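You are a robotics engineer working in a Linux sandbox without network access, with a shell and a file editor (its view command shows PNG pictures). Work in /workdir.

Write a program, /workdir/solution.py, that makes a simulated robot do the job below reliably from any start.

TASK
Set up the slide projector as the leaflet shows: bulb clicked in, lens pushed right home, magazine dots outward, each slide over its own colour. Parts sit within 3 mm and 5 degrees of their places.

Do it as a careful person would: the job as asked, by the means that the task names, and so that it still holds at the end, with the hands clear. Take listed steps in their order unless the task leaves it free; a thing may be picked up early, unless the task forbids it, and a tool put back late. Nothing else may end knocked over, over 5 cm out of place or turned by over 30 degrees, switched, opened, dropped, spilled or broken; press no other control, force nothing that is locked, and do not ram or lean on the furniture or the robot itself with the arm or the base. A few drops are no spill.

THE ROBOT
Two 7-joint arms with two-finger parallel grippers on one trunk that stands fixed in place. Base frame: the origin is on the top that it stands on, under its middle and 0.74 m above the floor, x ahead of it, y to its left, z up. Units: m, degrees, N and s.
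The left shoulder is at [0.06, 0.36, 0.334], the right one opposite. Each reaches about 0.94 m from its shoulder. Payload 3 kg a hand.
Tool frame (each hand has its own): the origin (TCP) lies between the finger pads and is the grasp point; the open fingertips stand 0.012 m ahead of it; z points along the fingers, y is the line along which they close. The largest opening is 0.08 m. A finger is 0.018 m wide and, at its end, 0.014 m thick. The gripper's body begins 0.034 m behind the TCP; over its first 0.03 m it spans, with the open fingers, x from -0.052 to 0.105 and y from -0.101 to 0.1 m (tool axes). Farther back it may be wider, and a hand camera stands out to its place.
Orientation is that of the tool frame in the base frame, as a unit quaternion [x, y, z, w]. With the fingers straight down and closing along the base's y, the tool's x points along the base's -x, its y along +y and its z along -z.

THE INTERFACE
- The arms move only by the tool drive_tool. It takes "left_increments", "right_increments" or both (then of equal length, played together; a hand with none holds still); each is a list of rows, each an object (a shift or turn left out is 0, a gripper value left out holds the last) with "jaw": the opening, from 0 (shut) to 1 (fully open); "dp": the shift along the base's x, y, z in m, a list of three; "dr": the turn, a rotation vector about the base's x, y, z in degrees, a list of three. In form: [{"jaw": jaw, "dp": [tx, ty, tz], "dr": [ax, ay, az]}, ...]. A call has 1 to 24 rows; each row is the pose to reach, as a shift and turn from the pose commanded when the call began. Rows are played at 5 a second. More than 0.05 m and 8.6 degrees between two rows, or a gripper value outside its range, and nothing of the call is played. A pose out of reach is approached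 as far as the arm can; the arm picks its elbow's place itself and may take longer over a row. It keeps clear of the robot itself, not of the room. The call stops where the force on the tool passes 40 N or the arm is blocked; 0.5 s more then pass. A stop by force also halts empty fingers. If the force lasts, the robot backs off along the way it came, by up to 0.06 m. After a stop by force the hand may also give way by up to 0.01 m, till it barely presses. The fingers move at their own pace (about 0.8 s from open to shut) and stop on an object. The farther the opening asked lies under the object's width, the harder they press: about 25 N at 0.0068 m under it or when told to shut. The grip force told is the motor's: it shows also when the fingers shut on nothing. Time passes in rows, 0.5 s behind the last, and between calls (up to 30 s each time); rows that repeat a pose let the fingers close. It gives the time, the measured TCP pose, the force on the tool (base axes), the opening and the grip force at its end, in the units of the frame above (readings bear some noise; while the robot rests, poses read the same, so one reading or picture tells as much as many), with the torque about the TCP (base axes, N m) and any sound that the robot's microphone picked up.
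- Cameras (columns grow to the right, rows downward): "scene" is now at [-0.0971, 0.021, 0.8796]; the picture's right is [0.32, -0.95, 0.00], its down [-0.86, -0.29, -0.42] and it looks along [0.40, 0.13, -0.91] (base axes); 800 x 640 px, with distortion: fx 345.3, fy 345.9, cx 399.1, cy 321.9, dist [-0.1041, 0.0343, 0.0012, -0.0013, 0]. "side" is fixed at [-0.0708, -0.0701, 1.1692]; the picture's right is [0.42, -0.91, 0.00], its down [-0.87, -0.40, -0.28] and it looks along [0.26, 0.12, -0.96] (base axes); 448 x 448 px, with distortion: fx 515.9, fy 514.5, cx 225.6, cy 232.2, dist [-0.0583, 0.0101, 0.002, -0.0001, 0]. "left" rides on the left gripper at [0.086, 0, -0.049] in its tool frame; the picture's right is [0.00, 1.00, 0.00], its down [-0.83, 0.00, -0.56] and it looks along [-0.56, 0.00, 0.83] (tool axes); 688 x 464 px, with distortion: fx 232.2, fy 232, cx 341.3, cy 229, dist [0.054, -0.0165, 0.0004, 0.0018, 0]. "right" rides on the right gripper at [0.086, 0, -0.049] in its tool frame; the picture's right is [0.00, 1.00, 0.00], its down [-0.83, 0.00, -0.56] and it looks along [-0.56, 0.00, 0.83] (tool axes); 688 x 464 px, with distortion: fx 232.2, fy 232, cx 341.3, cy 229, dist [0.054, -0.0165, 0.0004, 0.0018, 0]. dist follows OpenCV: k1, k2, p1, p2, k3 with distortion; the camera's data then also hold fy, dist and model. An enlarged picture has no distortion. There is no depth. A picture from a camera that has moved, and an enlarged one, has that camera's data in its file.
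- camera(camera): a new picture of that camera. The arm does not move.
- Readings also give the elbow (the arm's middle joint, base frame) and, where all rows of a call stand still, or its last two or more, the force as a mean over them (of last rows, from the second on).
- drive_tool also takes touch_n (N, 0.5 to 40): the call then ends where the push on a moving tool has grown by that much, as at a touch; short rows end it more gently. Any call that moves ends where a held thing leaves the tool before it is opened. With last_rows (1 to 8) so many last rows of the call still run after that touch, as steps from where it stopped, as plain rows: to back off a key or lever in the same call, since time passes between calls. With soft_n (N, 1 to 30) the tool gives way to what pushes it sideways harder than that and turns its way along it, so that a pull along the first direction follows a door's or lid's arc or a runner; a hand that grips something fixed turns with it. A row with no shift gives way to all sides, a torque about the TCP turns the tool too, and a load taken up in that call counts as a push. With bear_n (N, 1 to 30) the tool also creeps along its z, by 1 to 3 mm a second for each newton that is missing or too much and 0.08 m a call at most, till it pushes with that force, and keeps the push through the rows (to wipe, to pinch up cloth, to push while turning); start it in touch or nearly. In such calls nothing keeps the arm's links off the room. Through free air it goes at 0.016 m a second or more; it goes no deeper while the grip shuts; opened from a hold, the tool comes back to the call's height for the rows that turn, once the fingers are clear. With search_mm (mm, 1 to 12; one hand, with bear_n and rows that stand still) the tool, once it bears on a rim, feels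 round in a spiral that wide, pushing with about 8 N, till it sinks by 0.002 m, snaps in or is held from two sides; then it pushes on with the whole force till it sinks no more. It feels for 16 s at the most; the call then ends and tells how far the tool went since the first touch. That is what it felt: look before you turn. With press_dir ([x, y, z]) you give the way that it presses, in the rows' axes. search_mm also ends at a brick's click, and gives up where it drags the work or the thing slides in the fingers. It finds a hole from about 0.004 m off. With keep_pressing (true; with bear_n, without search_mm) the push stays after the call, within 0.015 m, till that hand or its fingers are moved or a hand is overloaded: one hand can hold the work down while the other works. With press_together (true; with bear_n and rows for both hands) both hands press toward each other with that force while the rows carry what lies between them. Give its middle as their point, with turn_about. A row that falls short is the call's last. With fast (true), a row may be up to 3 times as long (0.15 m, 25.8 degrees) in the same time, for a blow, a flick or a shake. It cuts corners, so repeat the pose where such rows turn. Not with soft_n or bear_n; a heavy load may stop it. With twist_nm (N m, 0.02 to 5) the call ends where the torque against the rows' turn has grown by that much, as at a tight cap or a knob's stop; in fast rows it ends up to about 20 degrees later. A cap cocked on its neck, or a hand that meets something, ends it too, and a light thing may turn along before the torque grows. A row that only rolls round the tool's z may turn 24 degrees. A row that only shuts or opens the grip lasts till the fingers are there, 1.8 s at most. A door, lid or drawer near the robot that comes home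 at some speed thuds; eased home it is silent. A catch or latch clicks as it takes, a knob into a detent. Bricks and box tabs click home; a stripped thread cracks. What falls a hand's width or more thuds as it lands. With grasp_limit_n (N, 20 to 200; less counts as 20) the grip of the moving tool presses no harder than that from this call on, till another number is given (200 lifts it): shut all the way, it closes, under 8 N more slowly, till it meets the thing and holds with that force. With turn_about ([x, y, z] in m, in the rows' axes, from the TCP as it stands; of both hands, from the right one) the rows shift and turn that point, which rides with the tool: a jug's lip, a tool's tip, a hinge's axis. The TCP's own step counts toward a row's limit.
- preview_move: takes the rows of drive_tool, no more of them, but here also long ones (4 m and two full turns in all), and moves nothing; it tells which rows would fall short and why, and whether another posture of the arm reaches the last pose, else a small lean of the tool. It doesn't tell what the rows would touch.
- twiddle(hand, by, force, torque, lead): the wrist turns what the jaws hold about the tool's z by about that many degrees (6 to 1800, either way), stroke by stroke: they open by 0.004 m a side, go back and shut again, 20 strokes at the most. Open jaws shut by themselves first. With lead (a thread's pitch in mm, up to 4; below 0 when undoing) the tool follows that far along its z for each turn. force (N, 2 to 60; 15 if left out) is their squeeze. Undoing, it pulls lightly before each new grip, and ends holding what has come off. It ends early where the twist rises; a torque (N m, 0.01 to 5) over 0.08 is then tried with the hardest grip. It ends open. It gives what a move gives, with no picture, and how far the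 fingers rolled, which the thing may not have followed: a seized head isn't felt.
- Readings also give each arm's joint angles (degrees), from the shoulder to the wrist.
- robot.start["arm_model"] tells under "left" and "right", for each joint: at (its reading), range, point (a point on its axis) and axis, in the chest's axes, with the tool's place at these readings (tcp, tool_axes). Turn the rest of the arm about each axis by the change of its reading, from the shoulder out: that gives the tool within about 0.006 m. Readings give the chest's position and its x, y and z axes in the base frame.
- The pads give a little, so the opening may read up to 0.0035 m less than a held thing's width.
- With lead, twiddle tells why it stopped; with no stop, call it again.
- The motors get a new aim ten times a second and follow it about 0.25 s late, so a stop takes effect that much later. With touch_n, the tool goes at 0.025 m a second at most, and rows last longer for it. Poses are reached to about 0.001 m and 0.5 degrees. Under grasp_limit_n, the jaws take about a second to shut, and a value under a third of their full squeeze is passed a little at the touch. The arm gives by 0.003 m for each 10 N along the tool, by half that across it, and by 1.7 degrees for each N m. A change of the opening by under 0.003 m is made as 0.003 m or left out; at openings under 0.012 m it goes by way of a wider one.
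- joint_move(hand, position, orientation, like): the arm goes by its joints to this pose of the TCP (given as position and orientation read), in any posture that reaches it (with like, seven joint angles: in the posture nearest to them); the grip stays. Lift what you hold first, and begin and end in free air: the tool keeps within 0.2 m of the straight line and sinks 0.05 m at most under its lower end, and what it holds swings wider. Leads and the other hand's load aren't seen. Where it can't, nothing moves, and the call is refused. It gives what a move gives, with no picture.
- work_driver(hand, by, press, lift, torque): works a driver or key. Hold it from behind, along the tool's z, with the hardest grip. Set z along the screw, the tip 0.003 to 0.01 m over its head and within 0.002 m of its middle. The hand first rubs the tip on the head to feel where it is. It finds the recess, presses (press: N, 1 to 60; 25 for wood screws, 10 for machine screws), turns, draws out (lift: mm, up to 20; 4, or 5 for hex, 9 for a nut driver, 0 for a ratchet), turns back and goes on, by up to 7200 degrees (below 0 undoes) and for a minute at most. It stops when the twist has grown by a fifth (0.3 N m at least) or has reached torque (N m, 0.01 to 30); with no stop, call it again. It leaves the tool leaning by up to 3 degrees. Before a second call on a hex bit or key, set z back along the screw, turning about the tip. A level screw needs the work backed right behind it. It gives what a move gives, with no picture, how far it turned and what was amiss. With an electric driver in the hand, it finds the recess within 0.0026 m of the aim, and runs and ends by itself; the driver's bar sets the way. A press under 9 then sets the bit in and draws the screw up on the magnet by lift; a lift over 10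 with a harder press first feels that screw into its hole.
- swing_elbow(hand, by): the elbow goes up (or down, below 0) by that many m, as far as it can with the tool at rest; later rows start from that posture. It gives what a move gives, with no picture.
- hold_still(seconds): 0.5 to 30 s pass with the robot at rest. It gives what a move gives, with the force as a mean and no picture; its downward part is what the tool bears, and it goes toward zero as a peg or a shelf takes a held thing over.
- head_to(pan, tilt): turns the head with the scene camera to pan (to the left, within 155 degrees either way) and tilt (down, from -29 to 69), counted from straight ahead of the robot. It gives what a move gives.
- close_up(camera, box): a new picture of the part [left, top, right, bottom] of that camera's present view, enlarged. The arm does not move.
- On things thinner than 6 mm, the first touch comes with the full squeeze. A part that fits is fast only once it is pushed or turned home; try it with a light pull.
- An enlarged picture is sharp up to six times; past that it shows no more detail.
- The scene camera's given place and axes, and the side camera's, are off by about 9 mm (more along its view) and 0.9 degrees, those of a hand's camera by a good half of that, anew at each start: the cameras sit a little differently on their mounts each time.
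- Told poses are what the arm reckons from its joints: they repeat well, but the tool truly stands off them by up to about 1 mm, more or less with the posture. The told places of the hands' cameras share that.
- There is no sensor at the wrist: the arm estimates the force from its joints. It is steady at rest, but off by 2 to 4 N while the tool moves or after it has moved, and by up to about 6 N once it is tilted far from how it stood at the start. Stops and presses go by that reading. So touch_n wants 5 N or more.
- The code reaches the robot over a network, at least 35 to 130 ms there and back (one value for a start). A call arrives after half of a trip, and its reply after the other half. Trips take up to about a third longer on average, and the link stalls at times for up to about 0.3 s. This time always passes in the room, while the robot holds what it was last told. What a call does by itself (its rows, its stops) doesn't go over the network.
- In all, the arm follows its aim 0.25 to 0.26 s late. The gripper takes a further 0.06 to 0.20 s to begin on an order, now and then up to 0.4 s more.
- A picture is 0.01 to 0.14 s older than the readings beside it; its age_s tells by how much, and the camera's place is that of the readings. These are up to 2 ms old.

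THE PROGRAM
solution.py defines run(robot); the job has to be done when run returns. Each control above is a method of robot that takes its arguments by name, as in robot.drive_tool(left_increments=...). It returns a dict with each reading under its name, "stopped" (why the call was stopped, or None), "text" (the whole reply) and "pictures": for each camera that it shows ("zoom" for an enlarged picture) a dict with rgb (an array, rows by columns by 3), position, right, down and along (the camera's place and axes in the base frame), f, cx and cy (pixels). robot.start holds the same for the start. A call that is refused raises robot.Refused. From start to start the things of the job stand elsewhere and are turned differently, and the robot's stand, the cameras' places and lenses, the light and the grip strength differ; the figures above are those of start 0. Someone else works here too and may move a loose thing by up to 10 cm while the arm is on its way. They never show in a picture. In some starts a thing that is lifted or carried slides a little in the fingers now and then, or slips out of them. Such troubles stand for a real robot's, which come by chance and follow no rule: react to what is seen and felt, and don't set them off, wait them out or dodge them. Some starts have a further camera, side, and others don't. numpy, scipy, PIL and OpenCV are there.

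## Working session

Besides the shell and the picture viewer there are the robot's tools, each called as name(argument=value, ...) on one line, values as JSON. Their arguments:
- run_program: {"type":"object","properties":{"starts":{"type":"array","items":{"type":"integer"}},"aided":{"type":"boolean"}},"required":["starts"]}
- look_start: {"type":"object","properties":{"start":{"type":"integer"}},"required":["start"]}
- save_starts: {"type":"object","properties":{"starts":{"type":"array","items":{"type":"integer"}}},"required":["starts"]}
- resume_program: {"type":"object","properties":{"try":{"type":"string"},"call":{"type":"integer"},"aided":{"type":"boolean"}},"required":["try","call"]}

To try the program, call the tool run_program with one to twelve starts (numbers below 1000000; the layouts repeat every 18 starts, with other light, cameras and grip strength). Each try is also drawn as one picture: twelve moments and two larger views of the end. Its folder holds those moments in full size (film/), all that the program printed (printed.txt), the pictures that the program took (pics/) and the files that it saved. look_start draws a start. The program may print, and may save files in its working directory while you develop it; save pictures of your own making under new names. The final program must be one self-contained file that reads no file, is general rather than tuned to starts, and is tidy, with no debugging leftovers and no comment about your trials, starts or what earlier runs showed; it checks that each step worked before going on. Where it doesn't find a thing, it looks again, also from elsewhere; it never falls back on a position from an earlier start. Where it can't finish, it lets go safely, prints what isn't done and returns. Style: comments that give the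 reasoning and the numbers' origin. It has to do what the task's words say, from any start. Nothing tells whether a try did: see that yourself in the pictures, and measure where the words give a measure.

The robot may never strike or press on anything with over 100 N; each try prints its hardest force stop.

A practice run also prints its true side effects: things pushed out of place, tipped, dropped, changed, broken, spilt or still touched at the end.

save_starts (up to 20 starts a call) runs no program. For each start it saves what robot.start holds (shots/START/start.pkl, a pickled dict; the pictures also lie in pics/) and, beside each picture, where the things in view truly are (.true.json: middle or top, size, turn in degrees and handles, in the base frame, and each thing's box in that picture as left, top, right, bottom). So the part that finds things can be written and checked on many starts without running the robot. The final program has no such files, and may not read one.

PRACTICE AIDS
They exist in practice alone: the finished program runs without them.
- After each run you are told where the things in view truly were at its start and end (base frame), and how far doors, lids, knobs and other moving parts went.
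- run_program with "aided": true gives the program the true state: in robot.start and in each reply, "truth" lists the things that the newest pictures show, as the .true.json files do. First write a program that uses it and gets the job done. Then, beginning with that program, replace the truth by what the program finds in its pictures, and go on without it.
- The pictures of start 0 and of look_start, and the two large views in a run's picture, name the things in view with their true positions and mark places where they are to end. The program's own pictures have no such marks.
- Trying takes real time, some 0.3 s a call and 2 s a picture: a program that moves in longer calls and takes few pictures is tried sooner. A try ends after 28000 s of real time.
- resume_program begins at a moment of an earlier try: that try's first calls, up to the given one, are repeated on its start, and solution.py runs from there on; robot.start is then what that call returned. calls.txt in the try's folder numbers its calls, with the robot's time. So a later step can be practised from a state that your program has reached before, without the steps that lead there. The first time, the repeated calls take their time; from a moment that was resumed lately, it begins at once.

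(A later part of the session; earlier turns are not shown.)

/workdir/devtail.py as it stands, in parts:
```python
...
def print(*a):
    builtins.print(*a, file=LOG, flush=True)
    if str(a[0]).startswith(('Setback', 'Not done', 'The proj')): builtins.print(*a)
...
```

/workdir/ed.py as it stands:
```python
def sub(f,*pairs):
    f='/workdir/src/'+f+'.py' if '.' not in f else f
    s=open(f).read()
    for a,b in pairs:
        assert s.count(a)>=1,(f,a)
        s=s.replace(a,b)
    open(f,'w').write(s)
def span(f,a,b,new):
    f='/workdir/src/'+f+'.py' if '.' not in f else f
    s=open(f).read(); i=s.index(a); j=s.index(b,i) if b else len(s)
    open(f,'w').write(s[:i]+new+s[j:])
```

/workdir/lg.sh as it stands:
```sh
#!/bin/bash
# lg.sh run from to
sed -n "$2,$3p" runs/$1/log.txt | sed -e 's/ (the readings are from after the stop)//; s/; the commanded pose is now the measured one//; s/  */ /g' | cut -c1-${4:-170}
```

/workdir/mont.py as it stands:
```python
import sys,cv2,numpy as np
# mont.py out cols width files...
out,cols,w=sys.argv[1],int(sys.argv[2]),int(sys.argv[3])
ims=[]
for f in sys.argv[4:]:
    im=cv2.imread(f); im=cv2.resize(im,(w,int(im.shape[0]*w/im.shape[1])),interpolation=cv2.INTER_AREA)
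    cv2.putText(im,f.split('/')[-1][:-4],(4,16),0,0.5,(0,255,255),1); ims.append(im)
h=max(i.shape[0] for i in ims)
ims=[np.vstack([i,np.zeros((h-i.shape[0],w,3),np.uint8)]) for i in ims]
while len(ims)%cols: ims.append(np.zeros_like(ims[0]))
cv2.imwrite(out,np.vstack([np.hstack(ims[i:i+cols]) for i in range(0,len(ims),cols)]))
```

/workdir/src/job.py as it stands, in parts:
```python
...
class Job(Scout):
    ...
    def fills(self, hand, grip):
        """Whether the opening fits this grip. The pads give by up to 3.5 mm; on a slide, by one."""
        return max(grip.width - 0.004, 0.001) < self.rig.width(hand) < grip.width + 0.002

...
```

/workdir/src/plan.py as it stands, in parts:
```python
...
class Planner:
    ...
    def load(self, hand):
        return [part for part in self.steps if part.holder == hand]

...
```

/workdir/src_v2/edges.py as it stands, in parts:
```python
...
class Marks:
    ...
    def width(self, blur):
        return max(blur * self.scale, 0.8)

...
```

```bash
cd /workdir && cat src/plan.py src/rig.py
```

```text
# ---------------------------------------------------------------- choosing hands, grips and postures
Visit = namedtuple("Visit", "cost poses angles choice")  # the tool's way, the posture to begin in, what was chosen
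NOWHERE = Visit(np.inf, None, None, None)
PARK = np.array([20, -35, -62, 135, -25, 65, -40.0])  # out to the side, where the arm hides little of the table
HOVER = 0.075  # from this far back, the hand's camera has a part in the middle of its picture
CLEAR = 0.05  # from this far back, the open fingers are clear of what they held
# For a change of grip: from hand to hand, by way of the table, and the same for a plate, which then lies flat.
HANDOVER_COST, RELAY_COST, FLAT_COST = 6.0, 11.0, 45.0


def sampled(poses, step=0.012):
    return [poses[0]] + [between(a, b, s) for a, b in zip(poses, poses[1:])
                         for s in np.linspace(0, 1, int(apart(a, b)[0] / step) + 2)[1:]]


def and_off(poses):
    """A way to where the hand lets go, with the room that it then needs to draw back."""
    return [*poses, poses[-1] @ shift(z=-CLEAR), poses[-1]]


class Planner:
    """Knows where the things are, and finds ways for the hands among them."""

    def __init__(self, rig):
        self.rig = rig
        self.kit, self.steps = make_kit()
        self.walls = room_boxes((0, -0.6), (0.645, 0.6))  # about a small table, until the true one has been seen
        self.unseen = []  # boxes that stand for things not yet found
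        self.racks = {}  # for each slide or glass, the stretch of rack that it was found in
        self.bare = np.zeros((0, 2))  # points of the table with nothing near them
        self.failures = []  # (hand, tool pose) where something didn't work
        self.snags = []  # tool poses on the way to which a finger met something

    def frame(self, part):
        if part.holder is None:
            return SAME
        return self.rig.tool(part.holder) if part.holder in OTHER else self.where(part.holder)

    def where(self, part):
        return self.frame(part) @ part.T

    def note(self, part, T, holder):
        """The part is now at T, with this holder."""
        part.holder = holder
        part.T = squared(inv(self.frame(part)) @ T)
        # The pads keep a plate, and the axis of a round part that is held across, in the plane midway between them.
        if part.edge_on():
            tilt = np.cross(part.T[:3, 0], Y) * np.sign(part.T[1, 0])
        elif holder in OTHER and len(part.rolls) > 1 and abs(part.T[1, 2]) < 0.5:
            tilt = np.cross(Y, part.T[:3, 2]) * part.T[1, 2]
        else:
            return
        part.T = pose(part.T[:3, 3] * [1, 0, 1], Rotation.from_rotvec(tilt).as_matrix() @ part.T[:3, :3])

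    def known(self):
        """The things whose place is known."""
        def located(part):
            return part.T is not None and (not isinstance(part.holder, Part) or located(part.holder))
        return [part for part in self.kit.values() if located(part)]

    def load(self, hand):
        return [part for part in self.steps if part.holder == hand]

    def hull(self, hand):
        """The hand's boxes with those of its load."""
        return hand_boxes(self.rig.width(hand)) + [b for part in self.load(hand) for b in placed(part.T, part.boxes)]

    def boxes(self, without=()):
        standing = [part for part in self.known() if part.holder not in OTHER and part not in without]
        return (self.walls + self.unseen + list(self.racks.values())
                + [b for part in standing for b in placed(self.where(part), part.boxes)])

    def space(self, hand, without=(), other_angles=PARK):
        return Space(hand, self.boxes(without), other_angles, self.hull(OTHER[hand]))

    def best_visit(self, space, ways, hull, limit=np.inf):
        """The cheapest of these ways (cost, tool poses, choice) that the hand has room for."""
        if not ways:
            return NOWHERE
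        clear = []
        gaps = space.tool_gaps(np.array([poses[-1] for _, poses, _ in ways]), hull)
        for (cost, poses, choice), gap, low in zip(ways, gaps[:2].min(0), gaps[2]):
            if gap > 0.001 and low > 0.0005 and cost < limit:
                gap = space.tool_gaps(np.array(sampled(poses)), hull)[:2].min()
                for hand, T in self.failures:
                    distance, angle = apart(T, poses[-1])
                    cost += 4 * (hand == space.hand and distance < 0.015) * max(1 - angle / 40, 0)
                clear.append((cost + narrowness(gap, 0.001, 0.012), poses, choice))
        cost, index, angles = space.best_posture([way[:2] for way in clear], hull, self.rig.angles(space.hand), limit)
        return NOWHERE if index is None else Visit(cost, clear[index][1], angles, clear[index][2])

    def pick_visit(self, space, part, T, grip, limit=np.inf):
        """How a hand takes the part if it lies at T; the choice is (the tool in the part's frame, the opening)."""
        def snags(tool):
            return sum(apart(tool, snag)[0] < 0.012 and abs(tool[:3, 1] @ snag[:3, 1]) > 0.9 for snag in self.snags)

        tools = [T @ roll @ grip.T for roll in part.rolls if (T @ roll @ grip.T)[2, 2] < -0.3]
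        best = NOWHERE
        # Where a finger has met something, a narrow opening may still get by.
        for play, cost, dread in ((0.016, 0.0, 12), (0.007, 1.5, 5)):
            opening = min(grip.width + play, 0.08)
            ways = [(dread * snags(tool), [tool @ shift(z=-HOVER), tool], inv(T) @ tool) for tool in tools]
            visit = self.best_visit(space, ways, hand_boxes(opening), min(limit, best.cost) - cost)
            if visit.poses:
                best = visit._replace(cost=visit.cost + cost, choice=(visit.choice, opening))
        return best

    def entry_poses(self, part, landing, held):
        """The tool's way into the seat, for a part held at this pose."""
        last = part.seat @ landing @ inv(held)
        return [self.where(part.home) @ mm(*offset) @ last for offset in [*part.entry, O]]

    def seat_visit(self, hand, part, held, width, limit=np.inf):
        """How this hand puts the part in; the choice is the landing."""
        ways = []
        for cost, landing in part.landings:
            poses = self.entry_poses(part, landing, held)
            # A camera that ends up lower than the seat can't look into it.
            below = (self.where(part.home) @ part.seat)[2, 3] > apply(poses[-1], HAND_EYE)[2]
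            ways.append((cost + 2.5 * below, and_off(poses), landing))
        return self.best_visit(self.space(hand, [part]), ways, hand_boxes(width + part.play), limit)

    @staticmethod
    def second_grips(part, held, width, grip):
        """Where a second hand has room for this grip beside the first: (cost, the tool in the part's frame)."""
        tools = np.array([held @ roll @ grip.T for roll in part.rolls])
        tools = tools[tools[:, 2, 2] < 0.45]  # the wrists need room too, so the hands come from well apart
        if not len(tools):
            return []
        boxes, halves = stacked(hand_boxes(min(grip.width + 0.012, 0.08)))
        first = stacked(hand_boxes(width + 0.008))
        gaps = np.min([box_gap(tools[:, None] @ shift(z=-back) @ boxes, halves, *first) for back in (0, 0.02, 0.05)], 0)
        return [(narrowness(gap, 0.003, 0.012) + 2 * max(T[2, 2], 0), inv(held) @ T) for gap, T in zip(gaps, tools) if gap > 0.003]

    def onward(self, hand, part, grip, changes, known, limit=np.inf):
        """What it costs to get the part from this grip into its seat, with so many changes of grip at most."""
        key = hand, id(grip)
        if key not in known:
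            known[key] = self.seat_visit(hand, part, inv(grip.T), grip.width).cost if part.seats_with(grip) else np.inf
        best = known[key]
        if changes and not isinstance(part, Plate):
            return min(best, RELAY_COST)
        for second in part.grips if changes else ():
            cost = HANDOVER_COST + second.cost
            if cost < min(best, limit):
                if (id(grip), id(second)) not in known:
                    room = self.second_grips(part, inv(grip.T), grip.width, second)
                    known[id(grip), id(second)] = min([c for c, _ in room], default=np.inf)
                cost += known[id(grip), id(second)]
            if cost < min(best, limit):
                best = min(best, cost + self.onward(OTHER[hand], part, second, changes - 1, known, min(best, limit) - cost))
        return best

    def odd_grips(self, space, part):
        """Spare grips on a round part, moved at random to where there is more room.

        They may be askew by 10 degrees, since the closing fingers turn the part straight.
        """
        T, found = self.where(part), []
        for grip in part.spare if len(part.rolls) > 1 else ():
            hull = hand_boxes(min(grip.width + 0.007, 0.08))
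            holds = np.array([roll @ grip.T for roll in part.rolls])
            gaps = space.tool_gaps(T @ holds, hull).min(0)
            for hold in holds[np.argsort(-gaps)[:2]] if gaps.max() > -0.008 else ():
                errors = CHANCE.uniform(-1, 1, (60, 6)) * [0.002, 0, 0.002, *np.radians([6, 6, 10])]
                tries = hold @ np.array([twist(error) for error in errors])
                gaps = space.tool_gaps(T @ tries, hull).min(0)
                found.append((gaps.max(), Grip(tries[np.argmax(gaps)], grip.width, grip.cost + 1)))
        return [grip for gap, grip in sorted(found, key=lambda entry: -entry[0])[:24] if gap > 0.001]

    def plan_pick(self, part, without=(), aside=False):
        """The cheapest way to take a part, to put it in or just aside: (cost, hand, grip, visit)."""
        best, known, picks = (np.inf, None, None, None), {}, {}
        spaces = {hand: self.space(hand, [part, *without]) for hand in OTHER}
        for changes, some in [*itertools.product(range(4), (part.grips, part.spare)), (1, None)]:
            if some is None:
                some = self.odd_grips(spaces["left"], part) if best[0] > RELAY_COST + 7 else []
            for grip, hand in itertools.product(sorted(some, key=lambda grip: grip.cost), OTHER):
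                # No seat costs less than one, and that much is always to come.
                rest = 1 + changes * HANDOVER_COST if isinstance(part, Plate) else (
                    RELAY_COST if changes else 1 if some is part.grips else np.inf)
                least = grip.cost + (0 if aside else rest)
                if least + 0.5 >= best[0]:
                    continue
                room = best[0] - least
                if (hand, id(grip)) not in picks:
                    picks[hand, id(grip)] = self.pick_visit(spaces[hand], part, self.where(part), grip, room)
                visit = picks[hand, id(grip)]
                cost = grip.cost + visit.cost
                if visit.cost < room:
                    cost += 0 if aside else min(self.onward(hand, part, grip, changes, known, best[0] - cost), FLAT_COST)
                    if cost < best[0]:
                        best = (cost, hand, grip, visit)
        return best

    @staticmethod
    def restings(part):
        """How a held part may be put down, best first: with the hand above it and clear of the table, and not tilted."""
        def option(stance, same, tilt):
            tool = stance @ same @ inv(part.T) @ turn("y", tilt)
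            tool = shift(z=-corners(placed(tool @ part.T @ inv(same), part.boxes))[:, 2].min()) @ tool
            low = corners(placed(tool, hand_boxes(part.grip.width))).min(0)[2]
            cost = tool[2, 2] + 3 * (tool[2, 2] > -0.3) + 10 * (low < 0.001) + abs(tilt) / 10 + (stance is not part.stances[0]) / 2
            return cost, tool @ part.T

        options = [min((option(stance, same, tilt) for same in (*part.rolls, *part.alike)), key=lambda option: option[0])
                   for stance in part.stances for tilt in (0, 15, -15, 30, -30, 50, -50)]
        return [T for _, T in sorted(options, key=lambda option: option[0])]

    def plan_rest(self, part):
        """Where the hand puts its load down so that it can be taken anew; the choice is the part's pose there."""
        hand, restings = part.holder, self.restings(part)
        takers = sorted(((grip.cost + self.seat_visit(taker, part, inv(grip.T), grip.width).cost, taker, grip)
                         for taker in OTHER for grip in part.grips), key=lambda entry: entry[0])
        spaces = {taker: self.space(taker, [part]) for taker in OTHER}
        best, count = NOWHERE, 0
        boxes, halves = stacked(part.boxes)
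        for tried, place in enumerate(CHANCE.permutation(self.bare)[:400]):
            if tried % 60 == 59 and not count:
                restings.pop(0)
            T = shift(*place) @ turn("z", CHANCE.uniform(0, 360)) @ restings[0]
            if box_gap((T @ boxes)[None], halves, *spaces[hand].room)[0] < 0.04:
                continue
            tool = T @ inv(part.T)
            visit = self.best_visit(spaces[hand], [(0.0, and_off([shift(z=0.06) @ tool, tool]), T)],
                                    hand_boxes(min(part.grip.width + 0.01, 0.08)), min(best.cost, 8))
            if visit.poses:
                rest, count = 30, count + 1  # any place is better than none
                for cost, taker, grip in takers:
                    limit = min(rest, best.cost - visit.cost) - cost
                    rest = min(rest, cost + self.pick_visit(spaces[taker], part, T, grip, limit).cost) if limit > 0.5 else rest
                best = min(best, visit._replace(cost=visit.cost + rest), key=lambda visit: visit.cost)
                if best.cost < takers[0][0] + 2 + count / 5:
                    break
        return best

    def plan_handover(self, part):
        """Where the two hands meet: (cost, the taker's grip, the giver's visit, the taker's visit)."""
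        giver, taker = part.holder, OTHER[part.holder]
        options, known = [], {}
        for changes in range(3):
            for grip in part.grips if not options else ():
                room = self.second_grips(part, part.T, part.grip.width, grip)
                rest = grip.cost + self.onward(taker, part, grip, changes, known) if room else np.inf
                options += [(cost + rest, grip, T) for cost, T in room if rest < np.inf]
        best = (np.inf, None, None, None)
        for cost, grip, T in sorted(options, key=lambda option: option[0])[:30]:
            if cost + 3 > best[0]:
                break
            # The hands come from their own sides, and mostly from above, to a place in front of the robot.
            second = part.T @ T
            across = unit(Z - second[:3, 2])
            ahead = unit(np.cross(across, Z + second[:3, 2] + 0.01 * X))
            meeting = inv(pose(part.T[:3, 3], np.column_stack([ahead, across, np.cross(ahead, across)])))
            ways = []
            for place, heading, pitch in itertools.product(((0.33, 0, 0.24), (0.4, 0, 0.33)), (0, 35, -35), (20, -15, -50)):
                tool = pose(place) @ turn("z", heading) @ turn("y", pitch) @ turn("x" if giver == "left" else "y", 180) @ meeting
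                ways.append((strain(postures(taker, tool @ second, 10)).min(initial=np.inf), and_off([tool]), None))
            give = self.best_visit(self.space(giver), ways, self.hull(giver), best[0] - cost)
            if give.poses:
                tool, opening = give.poses[0] @ second, min(grip.width + 0.012, 0.08)
                take = self.best_visit(self.space(taker, (), give.angles), [(0.0, [tool @ shift(z=-HOVER), tool], (T, opening))],
                                       hand_boxes(opening))
                if cost + give.cost + take.cost / 2 < best[0]:
                    best = (cost + give.cost + take.cost / 2, grip, give, take)
        return best


# ---------------------------------------------------------------- the robot's controls
class Setback(Exception):
    """A step didn't work; the job looks at things anew and goes on from what it finds."""


class Rig:
    """Moves and pictures in terms of poses."""

    def __init__(self, robot):
        self.robot, self.read = robot, dict(robot.start)
        self.lens = robot.start["pictures"]
        self.mount = {hand: inv(self.tool(hand)) @ told_pose(self.lens[hand]) for hand in OTHER}
        self.head, self.mount["scene"] = told_pose(self.lens["scene"]), np.eye(4)
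        self.rested, self.head_aligned = True, False
        self.sounds = []

    def do(self, control, **arguments):
        try:
            reply = getattr(self.robot, control)(**arguments)
        except self.robot.Refused as refusal:
            raise Setback(f"{control} was refused: {refusal}")
        self.read.update(reply)
        self.sounds += re.findall(r"\w+", str(reply.get("heard", "")))
        self.rested = control == "hold_still" or (control == "close_up" and self.rested)
        return reply

    def tool(self, hand):
        rotation = Rotation.from_quat(self.read[hand + "_orientation"]).as_matrix()
        return pose(self.read[hand + "_position"], rotation)

    def angles(self, hand):
        return np.array(self.read[hand + "_joint angles"], float)

    def width(self, hand):
        return self.read[hand + "_width"]

    def rest(self):
        """Let the arms settle, so that readings and pictures belong together."""
        if not self.rested:
            self.do("hold_still", seconds=0.6)

    def jaws(self, hand, width):
        self.do("drive_tool", **{hand + "_increments": [{"jaw": float(np.clip(width / 0.08, 0, 1))}] * 2})

    @staticmethod
    def rows(start, poses):
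        return [{"dp": (T[:3, 3] - start[:3, 3]).tolist(),
                 "dr": Rotation.from_matrix(T[:3, :3] @ start[:3, :3].T).as_rotvec(degrees=True).tolist()} for T in poses]

    def can_reach(self, hand, poses):
        """Whether the arm's own control would take the tool through these poses."""
        reply = self.robot.preview_move(**{hand + "_increments": self.rows(self.tool(hand), poses)})
        return not reply.get(hand + " hand would fall short")

    def glide(self, hand, goals, step=0.02, **options):
        """Move the tool straight through these poses, `step` m a row. Gives why it didn't get there, or None."""
        way = [self.tool(hand)]
        for goal in goals:
            start = way[-1]
            distance, angle = apart(start, goal)
            n = max(1, int(np.ceil(max(distance / step, angle / 4))))
            way += [between(start, goal, (i + 1) / n) for i in range(n)]
        for first in range(0, len(way) - 1, 24):
            reply = self.do("drive_tool", **{hand + "_increments": self.rows(way[first], way[first + 1:first + 25])}, **options)
            trouble = reply["stopped"] or next((reply[key] for key in reply if "out of reach" in key), None)
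            if trouble:
                return trouble
        return None

    def bend(self, hand, angles):
        T = tool_pose(hand, angles)
        return self.do("joint_move", hand=hand, position=T[:3, 3].tolist(), like=angles.tolist(),
                       orientation=Rotation.from_matrix(T[:3, :3]).as_quat().tolist())["stopped"]

    def swing(self, hand, goal):
        """Go to a posture by the joints, in steps short enough to leave the arm no other way."""
        start = self.angles(hand)
        n = max(1, int(np.ceil(np.abs(goal - start).max() / 60)))
        for i in range(n):
            line = start + (goal - start) * np.linspace(i, i + 1, 13)[:, None] / n
            try:
                trouble = self.bend(hand, line[-1])
            except Setback:
                # Close to the robot itself, rows still go where a move by the joints is refused.
                trouble = self.glide(hand, link_frames(hand, line[1:])[:, 7])
            if trouble and ("force" in trouble or "blocked" in trouble):
                self.bend(hand, line[0])  # it mustn't stay leaning on what it met
            if trouble:
                raise Setback(f"the {hand} arm didn't get there: {trouble}")

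    def zoom(self, camera, T, points):
        """An enlarged picture of these points by a camera that stands at T."""
        lens = self.lens[camera]
        local = apply(inv(T), points)
        local[:, 2] = np.maximum(local[:, 2], 0.3 * np.linalg.norm(local, axis=1))
        size = np.array(np.shape(lens["rgb"])[1::-1])
        pixels = np.clip(local[:, :2] / local[:, 2:] * lens["f"] + [lens["cx"], lens["cy"]], 0, size)
        # Past six times there is no more detail.
        half = size / 2 * np.clip((np.ptp(pixels, axis=0) / size).max() * 1.06, 1 / 6, 1)
        middle = np.clip((pixels.min(0) + pixels.max(0)) / 2, half, size - half)
        limits = np.round([*(middle - half), *(middle + half)]).astype(int).tolist()
        return self.do("close_up", camera=camera, box=limits)["pictures"]["zoom"]

    def camera_pose(self, camera):
        """A hand camera's place follows from the tool's reading, which is truer than its told place."""
        return self.tool(camera) @ self.mount[camera] if camera in OTHER else self.head @ self.mount[camera]

    def framed(self, camera, picture):
        """The picture with its camera's place, and with the parts of the robot that may be in the way."""
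        shot = Shot(picture, self.camera_pose(camera))
        for hand in OTHER:
            boxes = hand_boxes(self.width(hand))[len(HAND_BOXES) if hand == camera else 0:]
            shot.boxes += [(T, half + 0.001) for T, half in placed(self.tool(hand), boxes)]
            balls = np.column_stack([arm_balls(link_frames(hand, self.angles(hand)))[0], BALLS[:, 3]])
            shot.balls = np.vstack([shot.balls, balls[BALL_LINK < (4 if hand == camera else 7)]])
        shot.balls = np.vstack([shot.balls, FRAME_BALLS[FRAME_BALLS[:, 2] < 0.7]])
        return shot

    def shot(self, camera, points):
        """An enlarged picture of these points."""
        self.rest()
        return self.framed(camera, self.zoom(camera, self.camera_pose(camera), points))

    def align(self, camera, shape, pictures, T, passes):
        """Find how a camera really sits, from where it shows a part of the robot whose pose is T.

        Each pass has a spread, a reach and a blur. The error is largest along the view, so the fit starts anew
        from farther and nearer until it finds over half of the edges; a false fit finds a third at most.
        """
        told = inv(T) @ self.camera_pose(camera)
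        shots = [Shot(picture, told) for picture in pictures]
        rng = np.random.default_rng(0)
        for attempt in range(30):
            seems = told @ pose(rng.normal(size=3) * passes[0][0][:3] * (attempt > 0)) @ inv(told)
            for spread, reach, blur in passes:
                seems, found, _ = fit(shape, seems, shots, spread, reach, axes=seems @ told, blur=blur)
            if found > 0.55:
                self.mount[camera] = self.mount[camera] @ inv(told) @ inv(seems) @ told
                return True
        return False

    def calibrate(self, hand):
        """Align a hand's camera by the open fingers. It is off by some 5 mm and half a degree."""
        self.rest()
        tool, w = self.tool(hand), self.width(hand) * 500
        pictures = [self.zoom(hand, self.camera_pose(hand), apply(tool, corners([box(-10, 10, side * (w - 6), side * (w + 30), -24, 18)])))
                    for side in (1, -1)]
        return self.align(hand, fingers_shape(w / 500), pictures, tool,
                          [([0.004, 0.004, 0.008, 0.4, 0.4, 0.4], 0.009, 0.00025), ([0.002] * 3 + [0.3] * 3, 0.0008, 0.0001)])

    def overview(self):
        """The table from the head, at about a pixel for a millimetre, pieced together from four enlarged pictures."""
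        self.rest()
        f, size = 900, np.array([1600, 1000])
        whole = np.zeros((size[1], size[0], 3), np.uint8)
        for side in itertools.product((-1, 1), repeat=2):
            rays = np.array([[0, 0, 1], [*(size * side / 2 / f), 1]]) - np.append(side, 0) * [[0.02], [0]]
            picture = self.zoom("scene", np.eye(4), rays)
            k = f / picture["f"]
            warp = np.array([[k, 0, size[0] / 2 - k * picture["cx"]], [0, k, size[1] / 2 - k * picture["cy"]]])
            cv2.warpAffine(np.asarray(picture["rgb"]), warp, tuple(size), whole, borderMode=cv2.BORDER_TRANSPARENT)
        self.head = told_pose(picture)
        picture = {"rgb": whole, "f": f, "cx": size[0] / 2, "cy": size[1] / 2}
        if not self.head_aligned:
            # The head's camera is off by some 9 mm and 0.9 degrees; the arms' feet put that right.
            self.head_aligned = self.align("scene", feet_shape(), [picture], np.eye(4), [
                ([0.008, 0.008, 0.009] + [0.55] * 3, 0.025, 0.0007), ([0.003] * 3 + [0.3] * 3, 0.006, 0.0007)])
        return self.framed("scene", picture)
```

```bash
cd /workdir && python3 - <<'E'
import json,glob
f=sorted(glob.glob('shots/0/pics/*scene*.true.json')+glob.glob('shots/0/*scene*.true.json'))
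print(f)
d=json.load(open(f[0]))
for t in (d if isinstance(d,list) else d.get('things',d)):
    print({k:v for k,v in t.items() if k in('name','size','middle')})
E
grep -h "grasp -> width" runs/0[34]*/log.txt | awk '{print int($4+0.5)}' | sort -n | uniq -c; cat devtail.py | head -150
```

```text
['shots/0/pics/000_scene.true.json']
{'name': 'slide projector', 'size': [0.25, 0.19, 0.118]}
{'name': 'condenser lens', 'size': [0.01, 0.052, 0.052]}
{'name': 'heat filter', 'size': [0.005, 0.052, 0.052]}
{'name': 'lamp house cover', 'size': [0.124, 0.08, 0.096]}
{'name': 'projection lens', 'size': [0.072, 0.046, 0.046]}
{'name': 'slide magazine', 'size': [0.118, 0.058, 0.028]}
{'name': 'red slide', 'size': [0.003, 0.05, 0.05]}
{'name': 'white slide', 'size': [0.003, 0.05, 0.05]}
{'name': 'blue slide', 'size': [0.003, 0.05, 0.05]}
{'name': 'yellow slide', 'size': [0.003, 0.05, 0.05]}
{'name': 'green slide', 'size': [0.003, 0.05, 0.05]}
{'name': 'projector bulb', 'size': [0.028, 0.028, 0.057]}
{'name': 'glass rack', 'size': [0.09, 0.06, 0.02]}
{'name': 'lamp block', 'size': [0.06, 0.06, 0.019]}
    152 2
     40 3
     10 4
      5 5
      9 9
      9 10
     41 14
      6 26
     54 27
      2 35
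     39 45
     13 49
      6 50
      9 51
     44 52
     15 56
      3 57
     46 58
      1 72
      1 73
      1 74


# ================================================================ development harness
import pickle, time, sys, re
np.set_printoptions(precision=3, suppress=True, linewidth=200)
NAMES = {'slide projector': 'projector', 'condenser lens': 'condenser', 'lamp house cover': 'cover', 'projection lens': 'lens', 'slide magazine': 'magazine', 'projector bulb': 'bulb'}
import builtins
LOG = open('log.txt', 'w')
def print(*a):
    builtins.print(*a, file=LOG, flush=True)
    if str(a[0]).startswith(('Setback', 'Not done', 'The proj')): builtins.print(*a)
COUNT = [0]; T0 = time.time()
def overlay(shot, shape, T, screens):
    im = np.ascontiguousarray(shot.rgb[..., ::-1])
    m = Marks(shape, T, shot, 0.001, screens, most=5000)
    if len(m.index):
        for p, a in zip(m.pixels, m.agreement(np.zeros(len(m.index)), 0.0005).max(1)):
            cv2.circle(im, tuple((p * 16).astype(int)), 16, (0, 255, 0) if a > 0.4 else (0, 0, 255), -1, cv2.LINE_AA, 4)
    return im
def truth_pose(t, bulb_yaw=0):
    n = NAMES.get(t['name'], t['name']); c = np.array(t['centre']); T = pose(c) @ turn('z', t['yaw'])
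    if n == 'bulb': return n, pose(c) @ turn('z', bulb_yaw) @ turn('y', 90) if t['tilt'] > 45 else pose(c)
    if n == 'lens': return n, T @ turn('y', 90)
    if n in ('condenser', 'heat filter') or n.endswith(' slide'): return n, T
    return n, T @ shift(z=-t['size'][2] / 2)
_measure = Scout.measure
def measure(self, shot, part, spread, reach, axes=None, blur=0.00025, seeds=range(6)):
    who = sys._getframe(1).f_code.co_name
    r = _measure(self, shot, part, spread, reach, axes, blur, seeds)
    if who == 'confirm' and (r.share < 0.15 or shows(part, r, True)): return r
    if who != 'fitted': record(self, shot, part, self.where(part), r, spread, reach, axes, who)
    return r
_climb = Scout.climb
def climb(self, shot, part, starts, spread, reach, blur, worth, rounds, axes=None):
    r = _climb(self, shot, part, starts, spread, reach, blur, worth, rounds, axes)
    if r[0] > 0 and (shot.size[0] < 1000 or part.last is not None) and r[1].found > 0.3: record(self, shot, part, starts[0], r[1], spread, reach, axes, 'climb%d w%.3f' % (rounds, r[0]))
    return r
Scout.climb = climb
def record(self, shot, part, T0, r, spread, reach, axes, who):
    T, found, share = r
    screens = self.screens(T0[:3, 3], part)
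    COUNT[0] += 1
    name = 'f%03d_%s' % (COUNT[0], part.name.replace(' ', '_'))
    cv2.imwrite(name + '.jpg', overlay(shot, part.shape, T, screens))
    pickle.dump(dict(jpg=cv2.imencode('.jpg', shot.rgb, [1, 96])[1], f=shot.f, centre=shot.centre, pose=shot.pose, boxes=shot.boxes, balls=shot.balls, T0=T0, T=T, spread=spread, reach=reach, screens=screens, axes=axes, part=part.name, who=who, found=found, share=share), open(name + '.pkl', 'wb'))
    A = pose(T0[:3, 3]) if axes is None else axes
    D = inv(A) @ T @ inv(T0) @ A
    tr = [truth_pose(t)[1][:3, 3] for t in self.rig.read.get('truth', []) if NAMES.get(t['name'], t['name']) == part.name]
    print('   ', name, who, 'found %.2f share %.2f' % (found, share), 'moved', (D[:3, 3] * 1000).round(1), Rotation.from_matrix(D[:3, :3]).as_rotvec(degrees=True).round(1), 'vs truth' if tr else '', ((T[:3, 3] - tr[0]) * 1000).round(1) if tr else '')
Scout.measure = measure
_do = Rig.do
SKIP = re.compile(r'^(hardest press|left_|right_|chest|head pan|time:|stops so far|(left|right) joints allow)')
SEEN = {}
def do(self, control, **a):
    try: r = _do(self, control, **a)
    except Setback as e:
        print('      > REFUSED', control, str(e)[:150]); raise
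    for t in r.get('truth') or []:
        n = NAMES.get(t['name'], t['name']); c = np.array(t.get('centre', [0, 0, 0])); p = JOB[0].kit.get(n) if JOB[0] else None
        if p is not None and p.holder in OTHER: SEEN.pop(n, None); continue
        if n in SEEN and np.linalg.norm(SEEN[n][0] - c) > 0.003: print('      ! TRULY MOVED', n, ((c - SEEN[n][0]) * 1000).round(), 'between', SEEN[n][1], r.get('time'), control)
        SEEN[n] = c, r.get('time')
    if control == 'joint_move' and np.abs(self.angles(a['hand']) - a['like']).max() > 8: print('      > unlike', (self.angles(a['hand']) - a['like']).round())
    if control not in ('close_up', 'preview_move'):
        for l in r.get('text', '').split('\n'):
            if l and not SKIP.match(l):
                print('      >', control, '%.1f' % r.get('time', 0), l.replace('the force on the tool changed by as much as was asked', 'TOUCH').replace("; the commanded pose now lies on the row's line, as far along as the tool got", '')[:200])
    return r
Rig.do = do
def show(x):
    if isinstance(x, Part): return x.name
    if isinstance(x, Visit): return 'visit %.1f %s' % (x.cost, x.angles.round() if x.poses else '')
    if isinstance(x, Grip): return 'grip w%.0f c%.1f' % (x.width * 1000, x.cost)
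    if isinstance(x, (str, bool, np.bool_)) or x is None: return str(x)
    if isinstance(x, float): return '%.3g' % x
    if isinstance(x, tuple): return ' '.join(map(show, x))
    return ''
def trace(cls, name, before=True, after=None):
    f = getattr(cls, name)
    def g(self, *a, **k):
        rig = getattr(self, 'rig', self)
        if before: print('==' if name == 'install' else ' ', name, show(a), 't %.0f real %.0f' % (rig.read['time'], time.time() - T0))
        r = f(self, *a, **k)
        if after: print('  ', name, '->', after(self, r, *a))
        return r
    setattr(cls, name, g)
def surveyed(self, r):
    tr = dict(truth_pose(t) for t in self.rig.read.get('truth', []) if 'yaw' in t)
    return '; '.join('%s %s%s' % (p.name, (self.where(p)[:3, 3] * 1000).round().astype(int), ' d%.0f' % (1000 * apart(self.where(p), tr[p.name])[0]) if p.name in tr else '') for p in self.known() if p.holder is None)
LAST = [None]
def keep(self, r):
    s = r; name = 'o%03d' % COUNT[0]
    pickle.dump(dict(jpg=cv2.imencode('.jpg', s.rgb, [1, 96])[1], f=s.f, centre=s.centre, pose=s.pose, boxes=s.boxes, balls=s.balls, truth=self.read.get('truth')), open(name + '.pkl', 'wb'))
    cv2.imwrite(name + '.jpg', np.ascontiguousarray(s.rgb[..., ::-1]))
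    return self.head_aligned
for n in 'install put_in set_down hand_over clear_way recover inspect look_out show_side'.split(): trace(Job, n)
trace(Job, 'survey', True, surveyed)
trace(Rig, 'overview', False, keep)
for n in 'plan_pick read_dots'.split(): trace(Job, n, False, lambda s, r, *a: show(a[:1]) + ' ' + show(r))
trace(Rig, 'calibrate', False, lambda s, r, h: '%s %s %s' % (h, r, (s.mount[h][:3, 3] * 1000).round(1)))
trace(Job, 'grasp', False, lambda s, r, h, *a: 'width %.1f' % (s.rig.width(h) * 1000))
trace(Job, 'push_home', False, lambda s, r, h, p, l, f: '%s off %s force %s' % (r, ((inv(s.where(p.home))[:3, :3] @ (s.rig.tool(h) - s.entry_poses(p, l, p.T)[-1])[:3, 3]) * 1000).round(1), s.rig.read[h + '_force']))
def dumpstate(job, name):
    def ref(h): return h.name if isinstance(h, Part) else h
    parts = {n: dict(T=p.T, holder=ref(p.holder), grip=tuple(p.grip) if p.grip else None, gi=([g is p.grip for g in p.grips + p.spare] + [True]).index(True), level=p.level, sure=p.sure, fast=p.fast, last=p.last, decoys=p.decoys, seat=p.seat) for n, p in job.kit.items()}
    read = {k: v for k, v in job.rig.read.items() if k != 'pictures'}
    pickle.dump(dict(parts=parts, walls=job.walls, racks={p.name: b for p, b in job.racks.items()}, bare=job.bare, failures=job.failures, area=job.area, table=job.table, read=read, mount=job.rig.mount, head=job.rig.head), open(name, 'wb'))
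JOB = [None]; _init = Job.__init__
def init(self, rig): _init(self, rig); JOB[0] = self
Job.__init__ = init
def sinit(self, *a):
    Exception.__init__(self, *a)
    if JOB[0]: dumpstate(JOB[0], 's%03d.pkl' % COUNT[0])
Setback.__init__ = sinit
_end = Job.end_shows
def end_shows(self, plate):
    pic = self.picture; box_ = []
    self.picture = lambda *a: box_.append(pic(*a)) or box_[-1]
    r = _end(self, plate); del self.picture
    shot, T = box_[0], self.where(plate)
    tips = apply(T, SIGNS * plate.boxes[0][1] * [0, 1, 1]); tip = tips[np.argmin(shot.project(tips)[:, 1])]
    beyond = unit(np.cross(shot.pose[:3, 0], tip - shot.eye)); along = np.arange(-0.005, 0.004, 0.0002)
    shown = shot.sample(shot.channels, shot.project(tip + along[:, None] * beyond)); d = np.linalg.norm((shown[4:] - shown[:-4]) * [0.4, 1, 1], axis=1); k = np.argmax(d > np.clip(0.55 * d.max(), 0.1, 0.2))
    record(self, shot, plate, T, Sighting(T, 0, 0), None, None, None, 'end %s at %.1f max %.2f' % (r, 1000 * along[2 + k + np.argmax(d[k:k + 5])], d.max()))
    return r
Job.end_shows = end_shows
```

```bash
cd /workdir && cat build.py && cp solution.py /tmp/sol_keep.py && cat > solution.py <<'E'
import numpy as np, cv2
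def run(robot):
    r = robot.start
    print({k: v for k, v in r.items() if k.startswith('right_') or k == 'text'})
    p = robot.camera(camera='right')['pictures']['right']
    cv2.imwrite('a.png', p['rgb'][..., ::-1])
    r = robot.hold_still(seconds=1.0)
    print(r['right_width'], r['right_grip_force'], r['right_force'])
    r = robot.drive_tool(right_increments=[{'jaw': 0}] * 3)
    print(r['right_width'], r['right_grip_force'], r['right_force'])
    r = robot.drive_tool(right_increments=[{'dp': [0, 0, 0.005]}, {'dp': [0, 0, 0.01]}])
    print(r['right_width'], r['right_grip_force'], r['right_force'])
E
```

```text
import sys,json,glob
mods='head kin room edges parts search rig kit plan scout job'.split()
src=''.join(open(f'src/{m}.py').read() for m in mods)
def load(s): return json.load(open('layouts.json'))[str(s)]
for tail in sys.argv[1:]:
    src+=open(tail).read().replace('%LAYOUT%',repr({s:load(s) for s in range(18)}))
open('solution.py','w').write(src)
```

resume_program(try="042_start208", call=216, aided=true)

```text
start 208: the program ran to its end; ended at 333 s after 4 calls; force stops 0; side effects: projector lens is still touched; picture: runs/043_start208/film.png
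truly, at the start (base frame, m): slide projector middle [0.293, 0.167, 0.059], turned -100.0 degrees; condenser lens middle [0.197, 0.397, 0.03], turned -98.0 degrees; heat filter middle [0.191, 0.353, 0.03], turned -98.0 degrees; lamp house cover middle [0.388, 0.451, 0.048], turned -168.0 degrees; projection lens middle [0.472, 0.02, 0.023], turned -10.0 degrees; slide magazine middle [0.546, -0.215, 0.014], turned 114.0 degrees; red slide middle [0.28, -0.171, 0.029], turned -104.0 degrees; white slide middle [0.307, -0.066, 0.029], turned -104.0 degrees; blue slide middle [0.272, -0.206, 0.029], turned -104.0 degrees; yellow slide middle [0.298, -0.101, 0.029], turned -104.0 degrees; green slide middle [0.289, -0.136, 0.029], turned -104.0 degrees; projector bulb middle [0.325, 0.581, 0.014], turned -95.0 degrees; leaflet middle [0.628, 0.206, 0.133], turned -90.0 degrees; lamp block middle [0.26, 0.495, 0.01], turned -90.0 degrees; glass rack middle [0.194, 0.375, 0.01], turned -98.0 degrees
truly, at the end (base frame, m): slide projector middle [0.293, 0.167, 0.059], turned -100.0 degrees; condenser lens middle [0.343, 0.213, 0.084], turned -99.0 degrees; heat filter middle [0.337, 0.178, 0.084], turned -100.0 degrees; lamp house cover middle [0.343, 0.215, 0.098], turned 81.0 degrees; projection lens middle [0.417, 0.052, 0.032], turned -74.0 degrees; slide magazine middle [0.546, -0.215, 0.014], turned 114.0 degrees; red slide middle [0.28, -0.171, 0.029], turned -104.0 degrees; white slide middle [0.307, -0.066, 0.029], turned -104.0 degrees; blue slide middle [0.272, -0.206, 0.029], turned -104.0 degrees; yellow slide middle [0.298, -0.101, 0.029], turned -104.0 degrees; green slide middle [0.289, -0.136, 0.029], turned -104.0 degrees; projector bulb middle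 [0.349, 0.251, 0.088], turned 57.0 degrees; lens cradle middle [0.425, -0.075, 0.008], turned -90.0 degrees; slide rack middle [0.289, -0.136, 0.009], turned -104.0 degrees; leaflet middle [0.628, 0.206, 0.133], turned -90.0 degrees; glass rack middle [0.194, 0.375, 0.01], turned -98.0 degrees
{'text': "time: 328.9\nleft_position: [0.3762, 0.6849, 0.3274]\nleft_orientation: [0.121, 0.99, -0.047, 0.051]\nleft_force: [-0.2, 0.3, -0.5]\nleft_mean force: [-0.2, 0.21, -0.5]\nleft_wrist_torque: [0.05, -0.31, 0.05]\nleft_width: 0.0619\nleft_grip_force: 0.1\nleft_joint angles: [18.8, -33.5, -61.1, 135.0, -23.3, 64.3, -41.3]\nleft_elbow: [-0.05, 0.4741, 0.6199]\nright_position: [0.4039, 0.0494, 0.0306]\nright_orientation: [0.986, 0.022, -0.165, 0.014]\nright_force: [0.5, 0.8, 5.1]\nright_mean force: [1.19, -0.21, 3.08]\nright_wrist_torque: [-0.19, -0.16, 0.17]\nright_width: 0.075\nright_grip_force: 38.1\nright_joint angles: [30.5, 35.5, 16.5, 117.6, 3.6, 43.0, -140.2]\nright_elbow: [0.2619, -0.2141, 0.545]\nright joints allow a turn about the tool's z of: [290.0, -110.0]\nchest position: [-0.0, -0.0001, 0.334]\nchest axes: [[1.0, 0.0, 0.0], [0.0, 1.0, 0.0], [0.0, 0.0, 1.0]]\nhead pan, tilt: [-0.1, 65.9]", 'right_position': [0.4039, 0.0494, 0.0306], 'right_orientation': [0.986, 0.022, -0.165, 0.014], 'right_force': [0.5, 0.8, 5.1], 'right_mean force': [1.19, -0.21, 3.08], 'right_wrist_torque': [-0.19, -0.16, 0.17], 'right_width': 0.075, 'right_grip_force': 38.1, 'right_joint angles': [30.5, 35.5, 16.5, 117.6, 3.6, 43.0, -140.2], 'right_elbow': [0.2619, -0.2141, 0.545]}
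0.075 37.5 [0.7, 0.5, 5.1]
0.075 37.9 [0.8, 0.4, 4.9]
0.075 37.5 [1.6, 0.7, 0.5]
```

```bash
cd /workdir && cp /tmp/sol_keep.py solution.py && python3 mont.py v/a.png 2 700 runs/042_start208/f041_lens.jpg runs/042_start208/f042_lens.jpg runs/042_start208/f069_lens.jpg runs/042_start208/f072_lens.jpg
```

```text
(no output)
```

View /workdir/v/a.png

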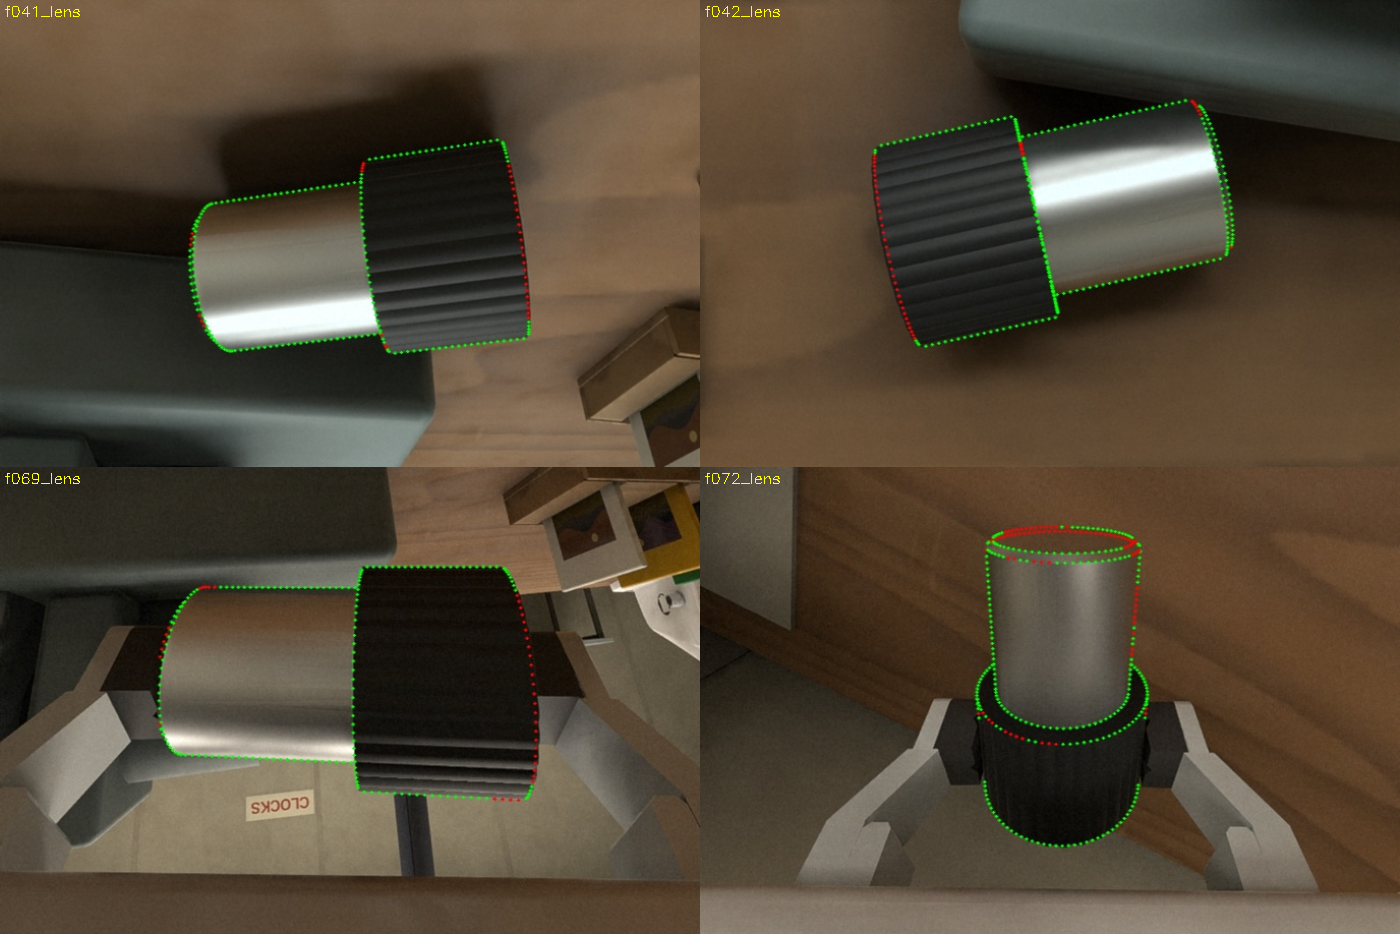

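```bash
cd /workdir && python3 - <<'E'
from ed import *
sub('job',('''        """Whether the opening fits this grip. The pads give by up to 3.5 mm; on a slide, by one."""
        return max(grip.width - 0.004, 0.001) < self.rig.width(hand) < grip.width + 0.002''',
'''        """Whether the opening fits this grip. The pads give by up to 3.5 mm (on a slide, by one); a long part may lie askew."""
        return max(grip.width - 0.004, 0.001) < self.rig.width(hand) < 1.04 * grip.width + 0.002'''))
E
grep -n "Setback" runs/042_start207/log.txt runs/042_start209/log.txt runs/042_start200/log.txt runs/042_start205/log.txt| cut -c1-150; n=$(grep -n "green slide seems" runs/042_start207/log.txt | cut -d: -f1); ./lg.sh 042_start207 $((n-16)) $((n+50)) 170
```

```text
runs/042_start207/log.txt:11:Setback: the right arm would come too near the robot.
runs/042_start207/log.txt:128:Setback: the left arm would come too near the robot.
runs/042_start207/log.txt:153:Setback: the left arm would come too near the robot.
runs/042_start207/log.txt:168:Setback: the red slide seems to have slipped.
runs/042_start207/log.txt:198:Setback: the green slide seems to have slipped.
runs/042_start207/log.txt:206:Setback: the green slide has slipped out.
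runs/042_start209/log.txt:30:Setback: the bulb seems to have slipped.
runs/042_start209/log.txt:79:Setback: the left hand doesn't see the heat filter.
runs/042_start200/log.txt:205:Setback: the right arm didn't get there: row 8 (row 8: joint 6 at its end (1 is at the shoulder); short by 0.004 m and 1
runs/042_start205/log.txt:176:Setback: the left arm would come too near the robot.
 f078_magazine check_home found 0.73 share 0.84 moved [-0. -0. 0.1] [ 0. 0. -0.1] vs truth [-0.1 -0.1 0. ]
 inspect red slide t 621 real 648
 f079_red_slide refine found 0.84 share 0.55 moved [-0.8 0.2 -0.7] [ 0.2 0.8 -0.3] vs truth [ 0.1 -0. -0.7]
 plan_pick -> white slide 12.2 left grip w3 c2.0 visit 6.8 [ 70. 20. 6. 127. 18. 29. 97.]
 plan_pick -> yellow slide 12.1 left grip w3 c0.0 visit 3.4 [ 65. 28. 14. 113. -11. 40. -58.]
 plan_pick -> green slide 9.98 left grip w3 c0.0 visit 3.2 [ 74. 32. 4. 106. -3. 43. -64.]
== install green slide t 638 real 663
 plan_pick -> green slide 9.98 left grip w3 c0.0 visit 3.2 [ 74. 32. 4. 106. -3. 43. -64.]
 > REFUSED joint_move joint_move was refused: it found no way there; nothing moved
 f080_green_slide refine found 0.88 share 0.60 moved [ 0.1 -0.7 -0.1] [-0.1 -0.1 0. ] vs truth [ 0.5 -0.3 -0.1]
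 f081_yellow_slide refine found 0.93 share 0.60 moved [-1.2 1.4 -0.1] [ 0. 0.2 -0.5] vs truth [ 0.1 -0. -0.1]
 grasp -> width 2.3
 put_in green slide visit 6.5 [ -71. 28. 113. 159. -42. 40. -179.] t 674 real 680
 > unlike [-10. 0. 10. -0. -0. 1. 0.]
 f082_magazine check_home found 0.74 share 0.78 moved [ 0.1 -0.9 0.4] [ 0.1 0. -0.1] vs truth [ 0.1 -1. 0.5]
 f083_green_slide end False at -4.2 max 0.05 found 0.00 share 0.00 moved [0. 0. 0.] [0. 0. 0.] vs truth [-0.6 3.9 9.1]
Setback: the green slide seems to have slipped.
 recover t 693 real 697
 survey t 694 real 698
 > joint_move 706.0 heard: thud
 > joint_move 706.0 stopped (left hand): the held thing left the tool
 overview -> True
 survey -> leaflet [631 6 -1]; projector [354 34 0] d0; yellow slide [ 176 -242 29] d0; white slide [ 154 -213 29] d1; lamp block [259 345 0]
== install green slide t 707 real 716
Setback: the green slide has slipped out.
 recover t 707 real 716
 survey t 707 real 716
 overview -> True
 f084_green_slide climb12 w0.140 found 0.77 share 1.00 moved [ 2.6 1.5 -2.2] [ -2.6 1.1 -86.5] vs truth [-0. 0.5 -2.7]
 survey -> leaflet [631 6 -1]; projector [354 34 0] d0; yellow slide [ 176 -242 29] d0; green slide [498 587 -1] d3; white slide [ 154 -213 29] d1; lamp block [259 345 0]
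 plan_pick -> white slide 12.6 left grip w3 c2.0 visit 7.2 [ 70. 20. 6. 127. 18. 29. 97.]
 plan_pick -> yellow slide 11.6 left grip w3 c0.0 visit 2.9 [ 64. 28. 15. 113. -11. 40. -58.]
 plan_pick -> green slide inf None None None
== install yellow slide t 707 real 730
 plan_pick -> yellow slide 11.6 left grip w3 c0.0 visit 2.9 [ 64. 28. 15. 113. -11. 40. -58.]
 f085_yellow_slide refine found 0.92 share 0.60 moved [-0. -0.1 0.2] [-0. 0. 0.] vs truth [ 0.1 -0.2 0.1]
 f086_white_slide refine found 0.83 share 0.61 moved [1.5 0.8 0.2] [-0. 0.1 -1. ] vs truth [1.2 0.4 0.2]
 grasp -> width 2.3
 put_in yellow slide visit 8.4 [ -72. 25. 112. 157. -38. 39. -184.] t 738 real 742
 f087_magazine check_home found 0.80 share 0.77 moved [-0.4 -0.1 -0.1] [0.1 0. 0.2] vs truth [ 0.7 -1.1 0.4]
 f088_yellow_slide end True at -0.4 max 0.87 found 0.00 share 0.00 moved [-0. 0. -0.] [0. 0. 0.] vs truth [-0.5 0.6 -0.7]
 f089_magazine check_home found 0.67 share 0.62 moved [-0. 0. 0.] [ 0. -0. 0.] vs truth [ 0.6 -1. 0.4]
 > drive_tool 758.8 stopped in row 9 (left hand): TOUCH
 push_home -> True off [-0.4 0.8 -1.1] force [0.2, 0.4, 2.6]
 f090_magazine check_home found 0.72 share 0.76 moved [ 0.7 -0.4 -0.2] [0. 0. 0.] vs truth [ 0.3 -0.4 0.2]
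 inspect yellow slide t 763 real 759
 f091_yellow_slide refine found 0.79 share 0.59 moved [-0.9 -0.8 0.4] [-0.1 1.1 -0.2] vs truth [-0.1 0.2 0.6]
 plan_pick -> white slide 11.3 left grip w3 c2.0 visit 5.9 [ 68. 20. 8. 127. 17. 30. 97.]
 plan_pick -> green slide inf None None None
== install white slide t 780 real 768
 plan_pick -> white slide 11.3 left grip w3 c2.0 visit 5.9 [ 68. 20. 8. 127. 17. 30. 97.]
 f092_white_slide refine found 0.87 share 0.59 moved [-0.4 -0.4 0.1] [-0. -0.1 -0.1] vs truth [ 0.8 -0. 0.3]
 grasp -> width 2.1
 put_in white slide visit 3.7 [ 24. -1. 21. 145. -8. 46. -26.] t 804 real 778
 > unlike [ 9. 0. -9. -0. 0. 0. -0.]
 f093_magazine check_home found 0.77 share 0.75 moved [-0.6 0.2 0.1] [0. 0. 0.1] vs truth [-0.3 -0.2 0.3]
 f094_white_slide end True at 0.6 max 0.57 found 0.00 share 0.00 moved [0. 0. 0.] [0. 0. 0.] vs truth [ 0.6 -0.1 2.1]
 f095_magazine check_home found 0.65 share 0.72 moved [ 0.4 0.4 -0.1] [ 0. 0. -0.] vs truth [0.1 0.2 0.2]
 > drive_tool 822.0 stopped in row 7 (left hand): TOUCH
 push_home -> True off [-0.7 0.9 2. ] force [1.0, 0.1, -0.3]
 f096_magazine check_home found 0.75 share 0.73 moved [-0.1 -0.2 0.1] [ 0. 0. -0.] vs truth [ 0. -0. 0.3]
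 inspect white slide t 826 real 794
 f097_white_slide refine found 0.81 share 0.60 moved [-0.4 -0.2 0.2] [0.2 0.9 0.2] vs truth [-0.9 -0.3 0.5]
 plan_pick -> green slide inf None None None
== install green slide t 838 real 799
 inspect green slide t 838 real 799
 f098_green_slide climb5 w0.006 found 0.35 share 1.00 moved [1.8 1.4 0. ] [ 0. -0. -1.4] vs truth [-18.4 14. 27. ]
```

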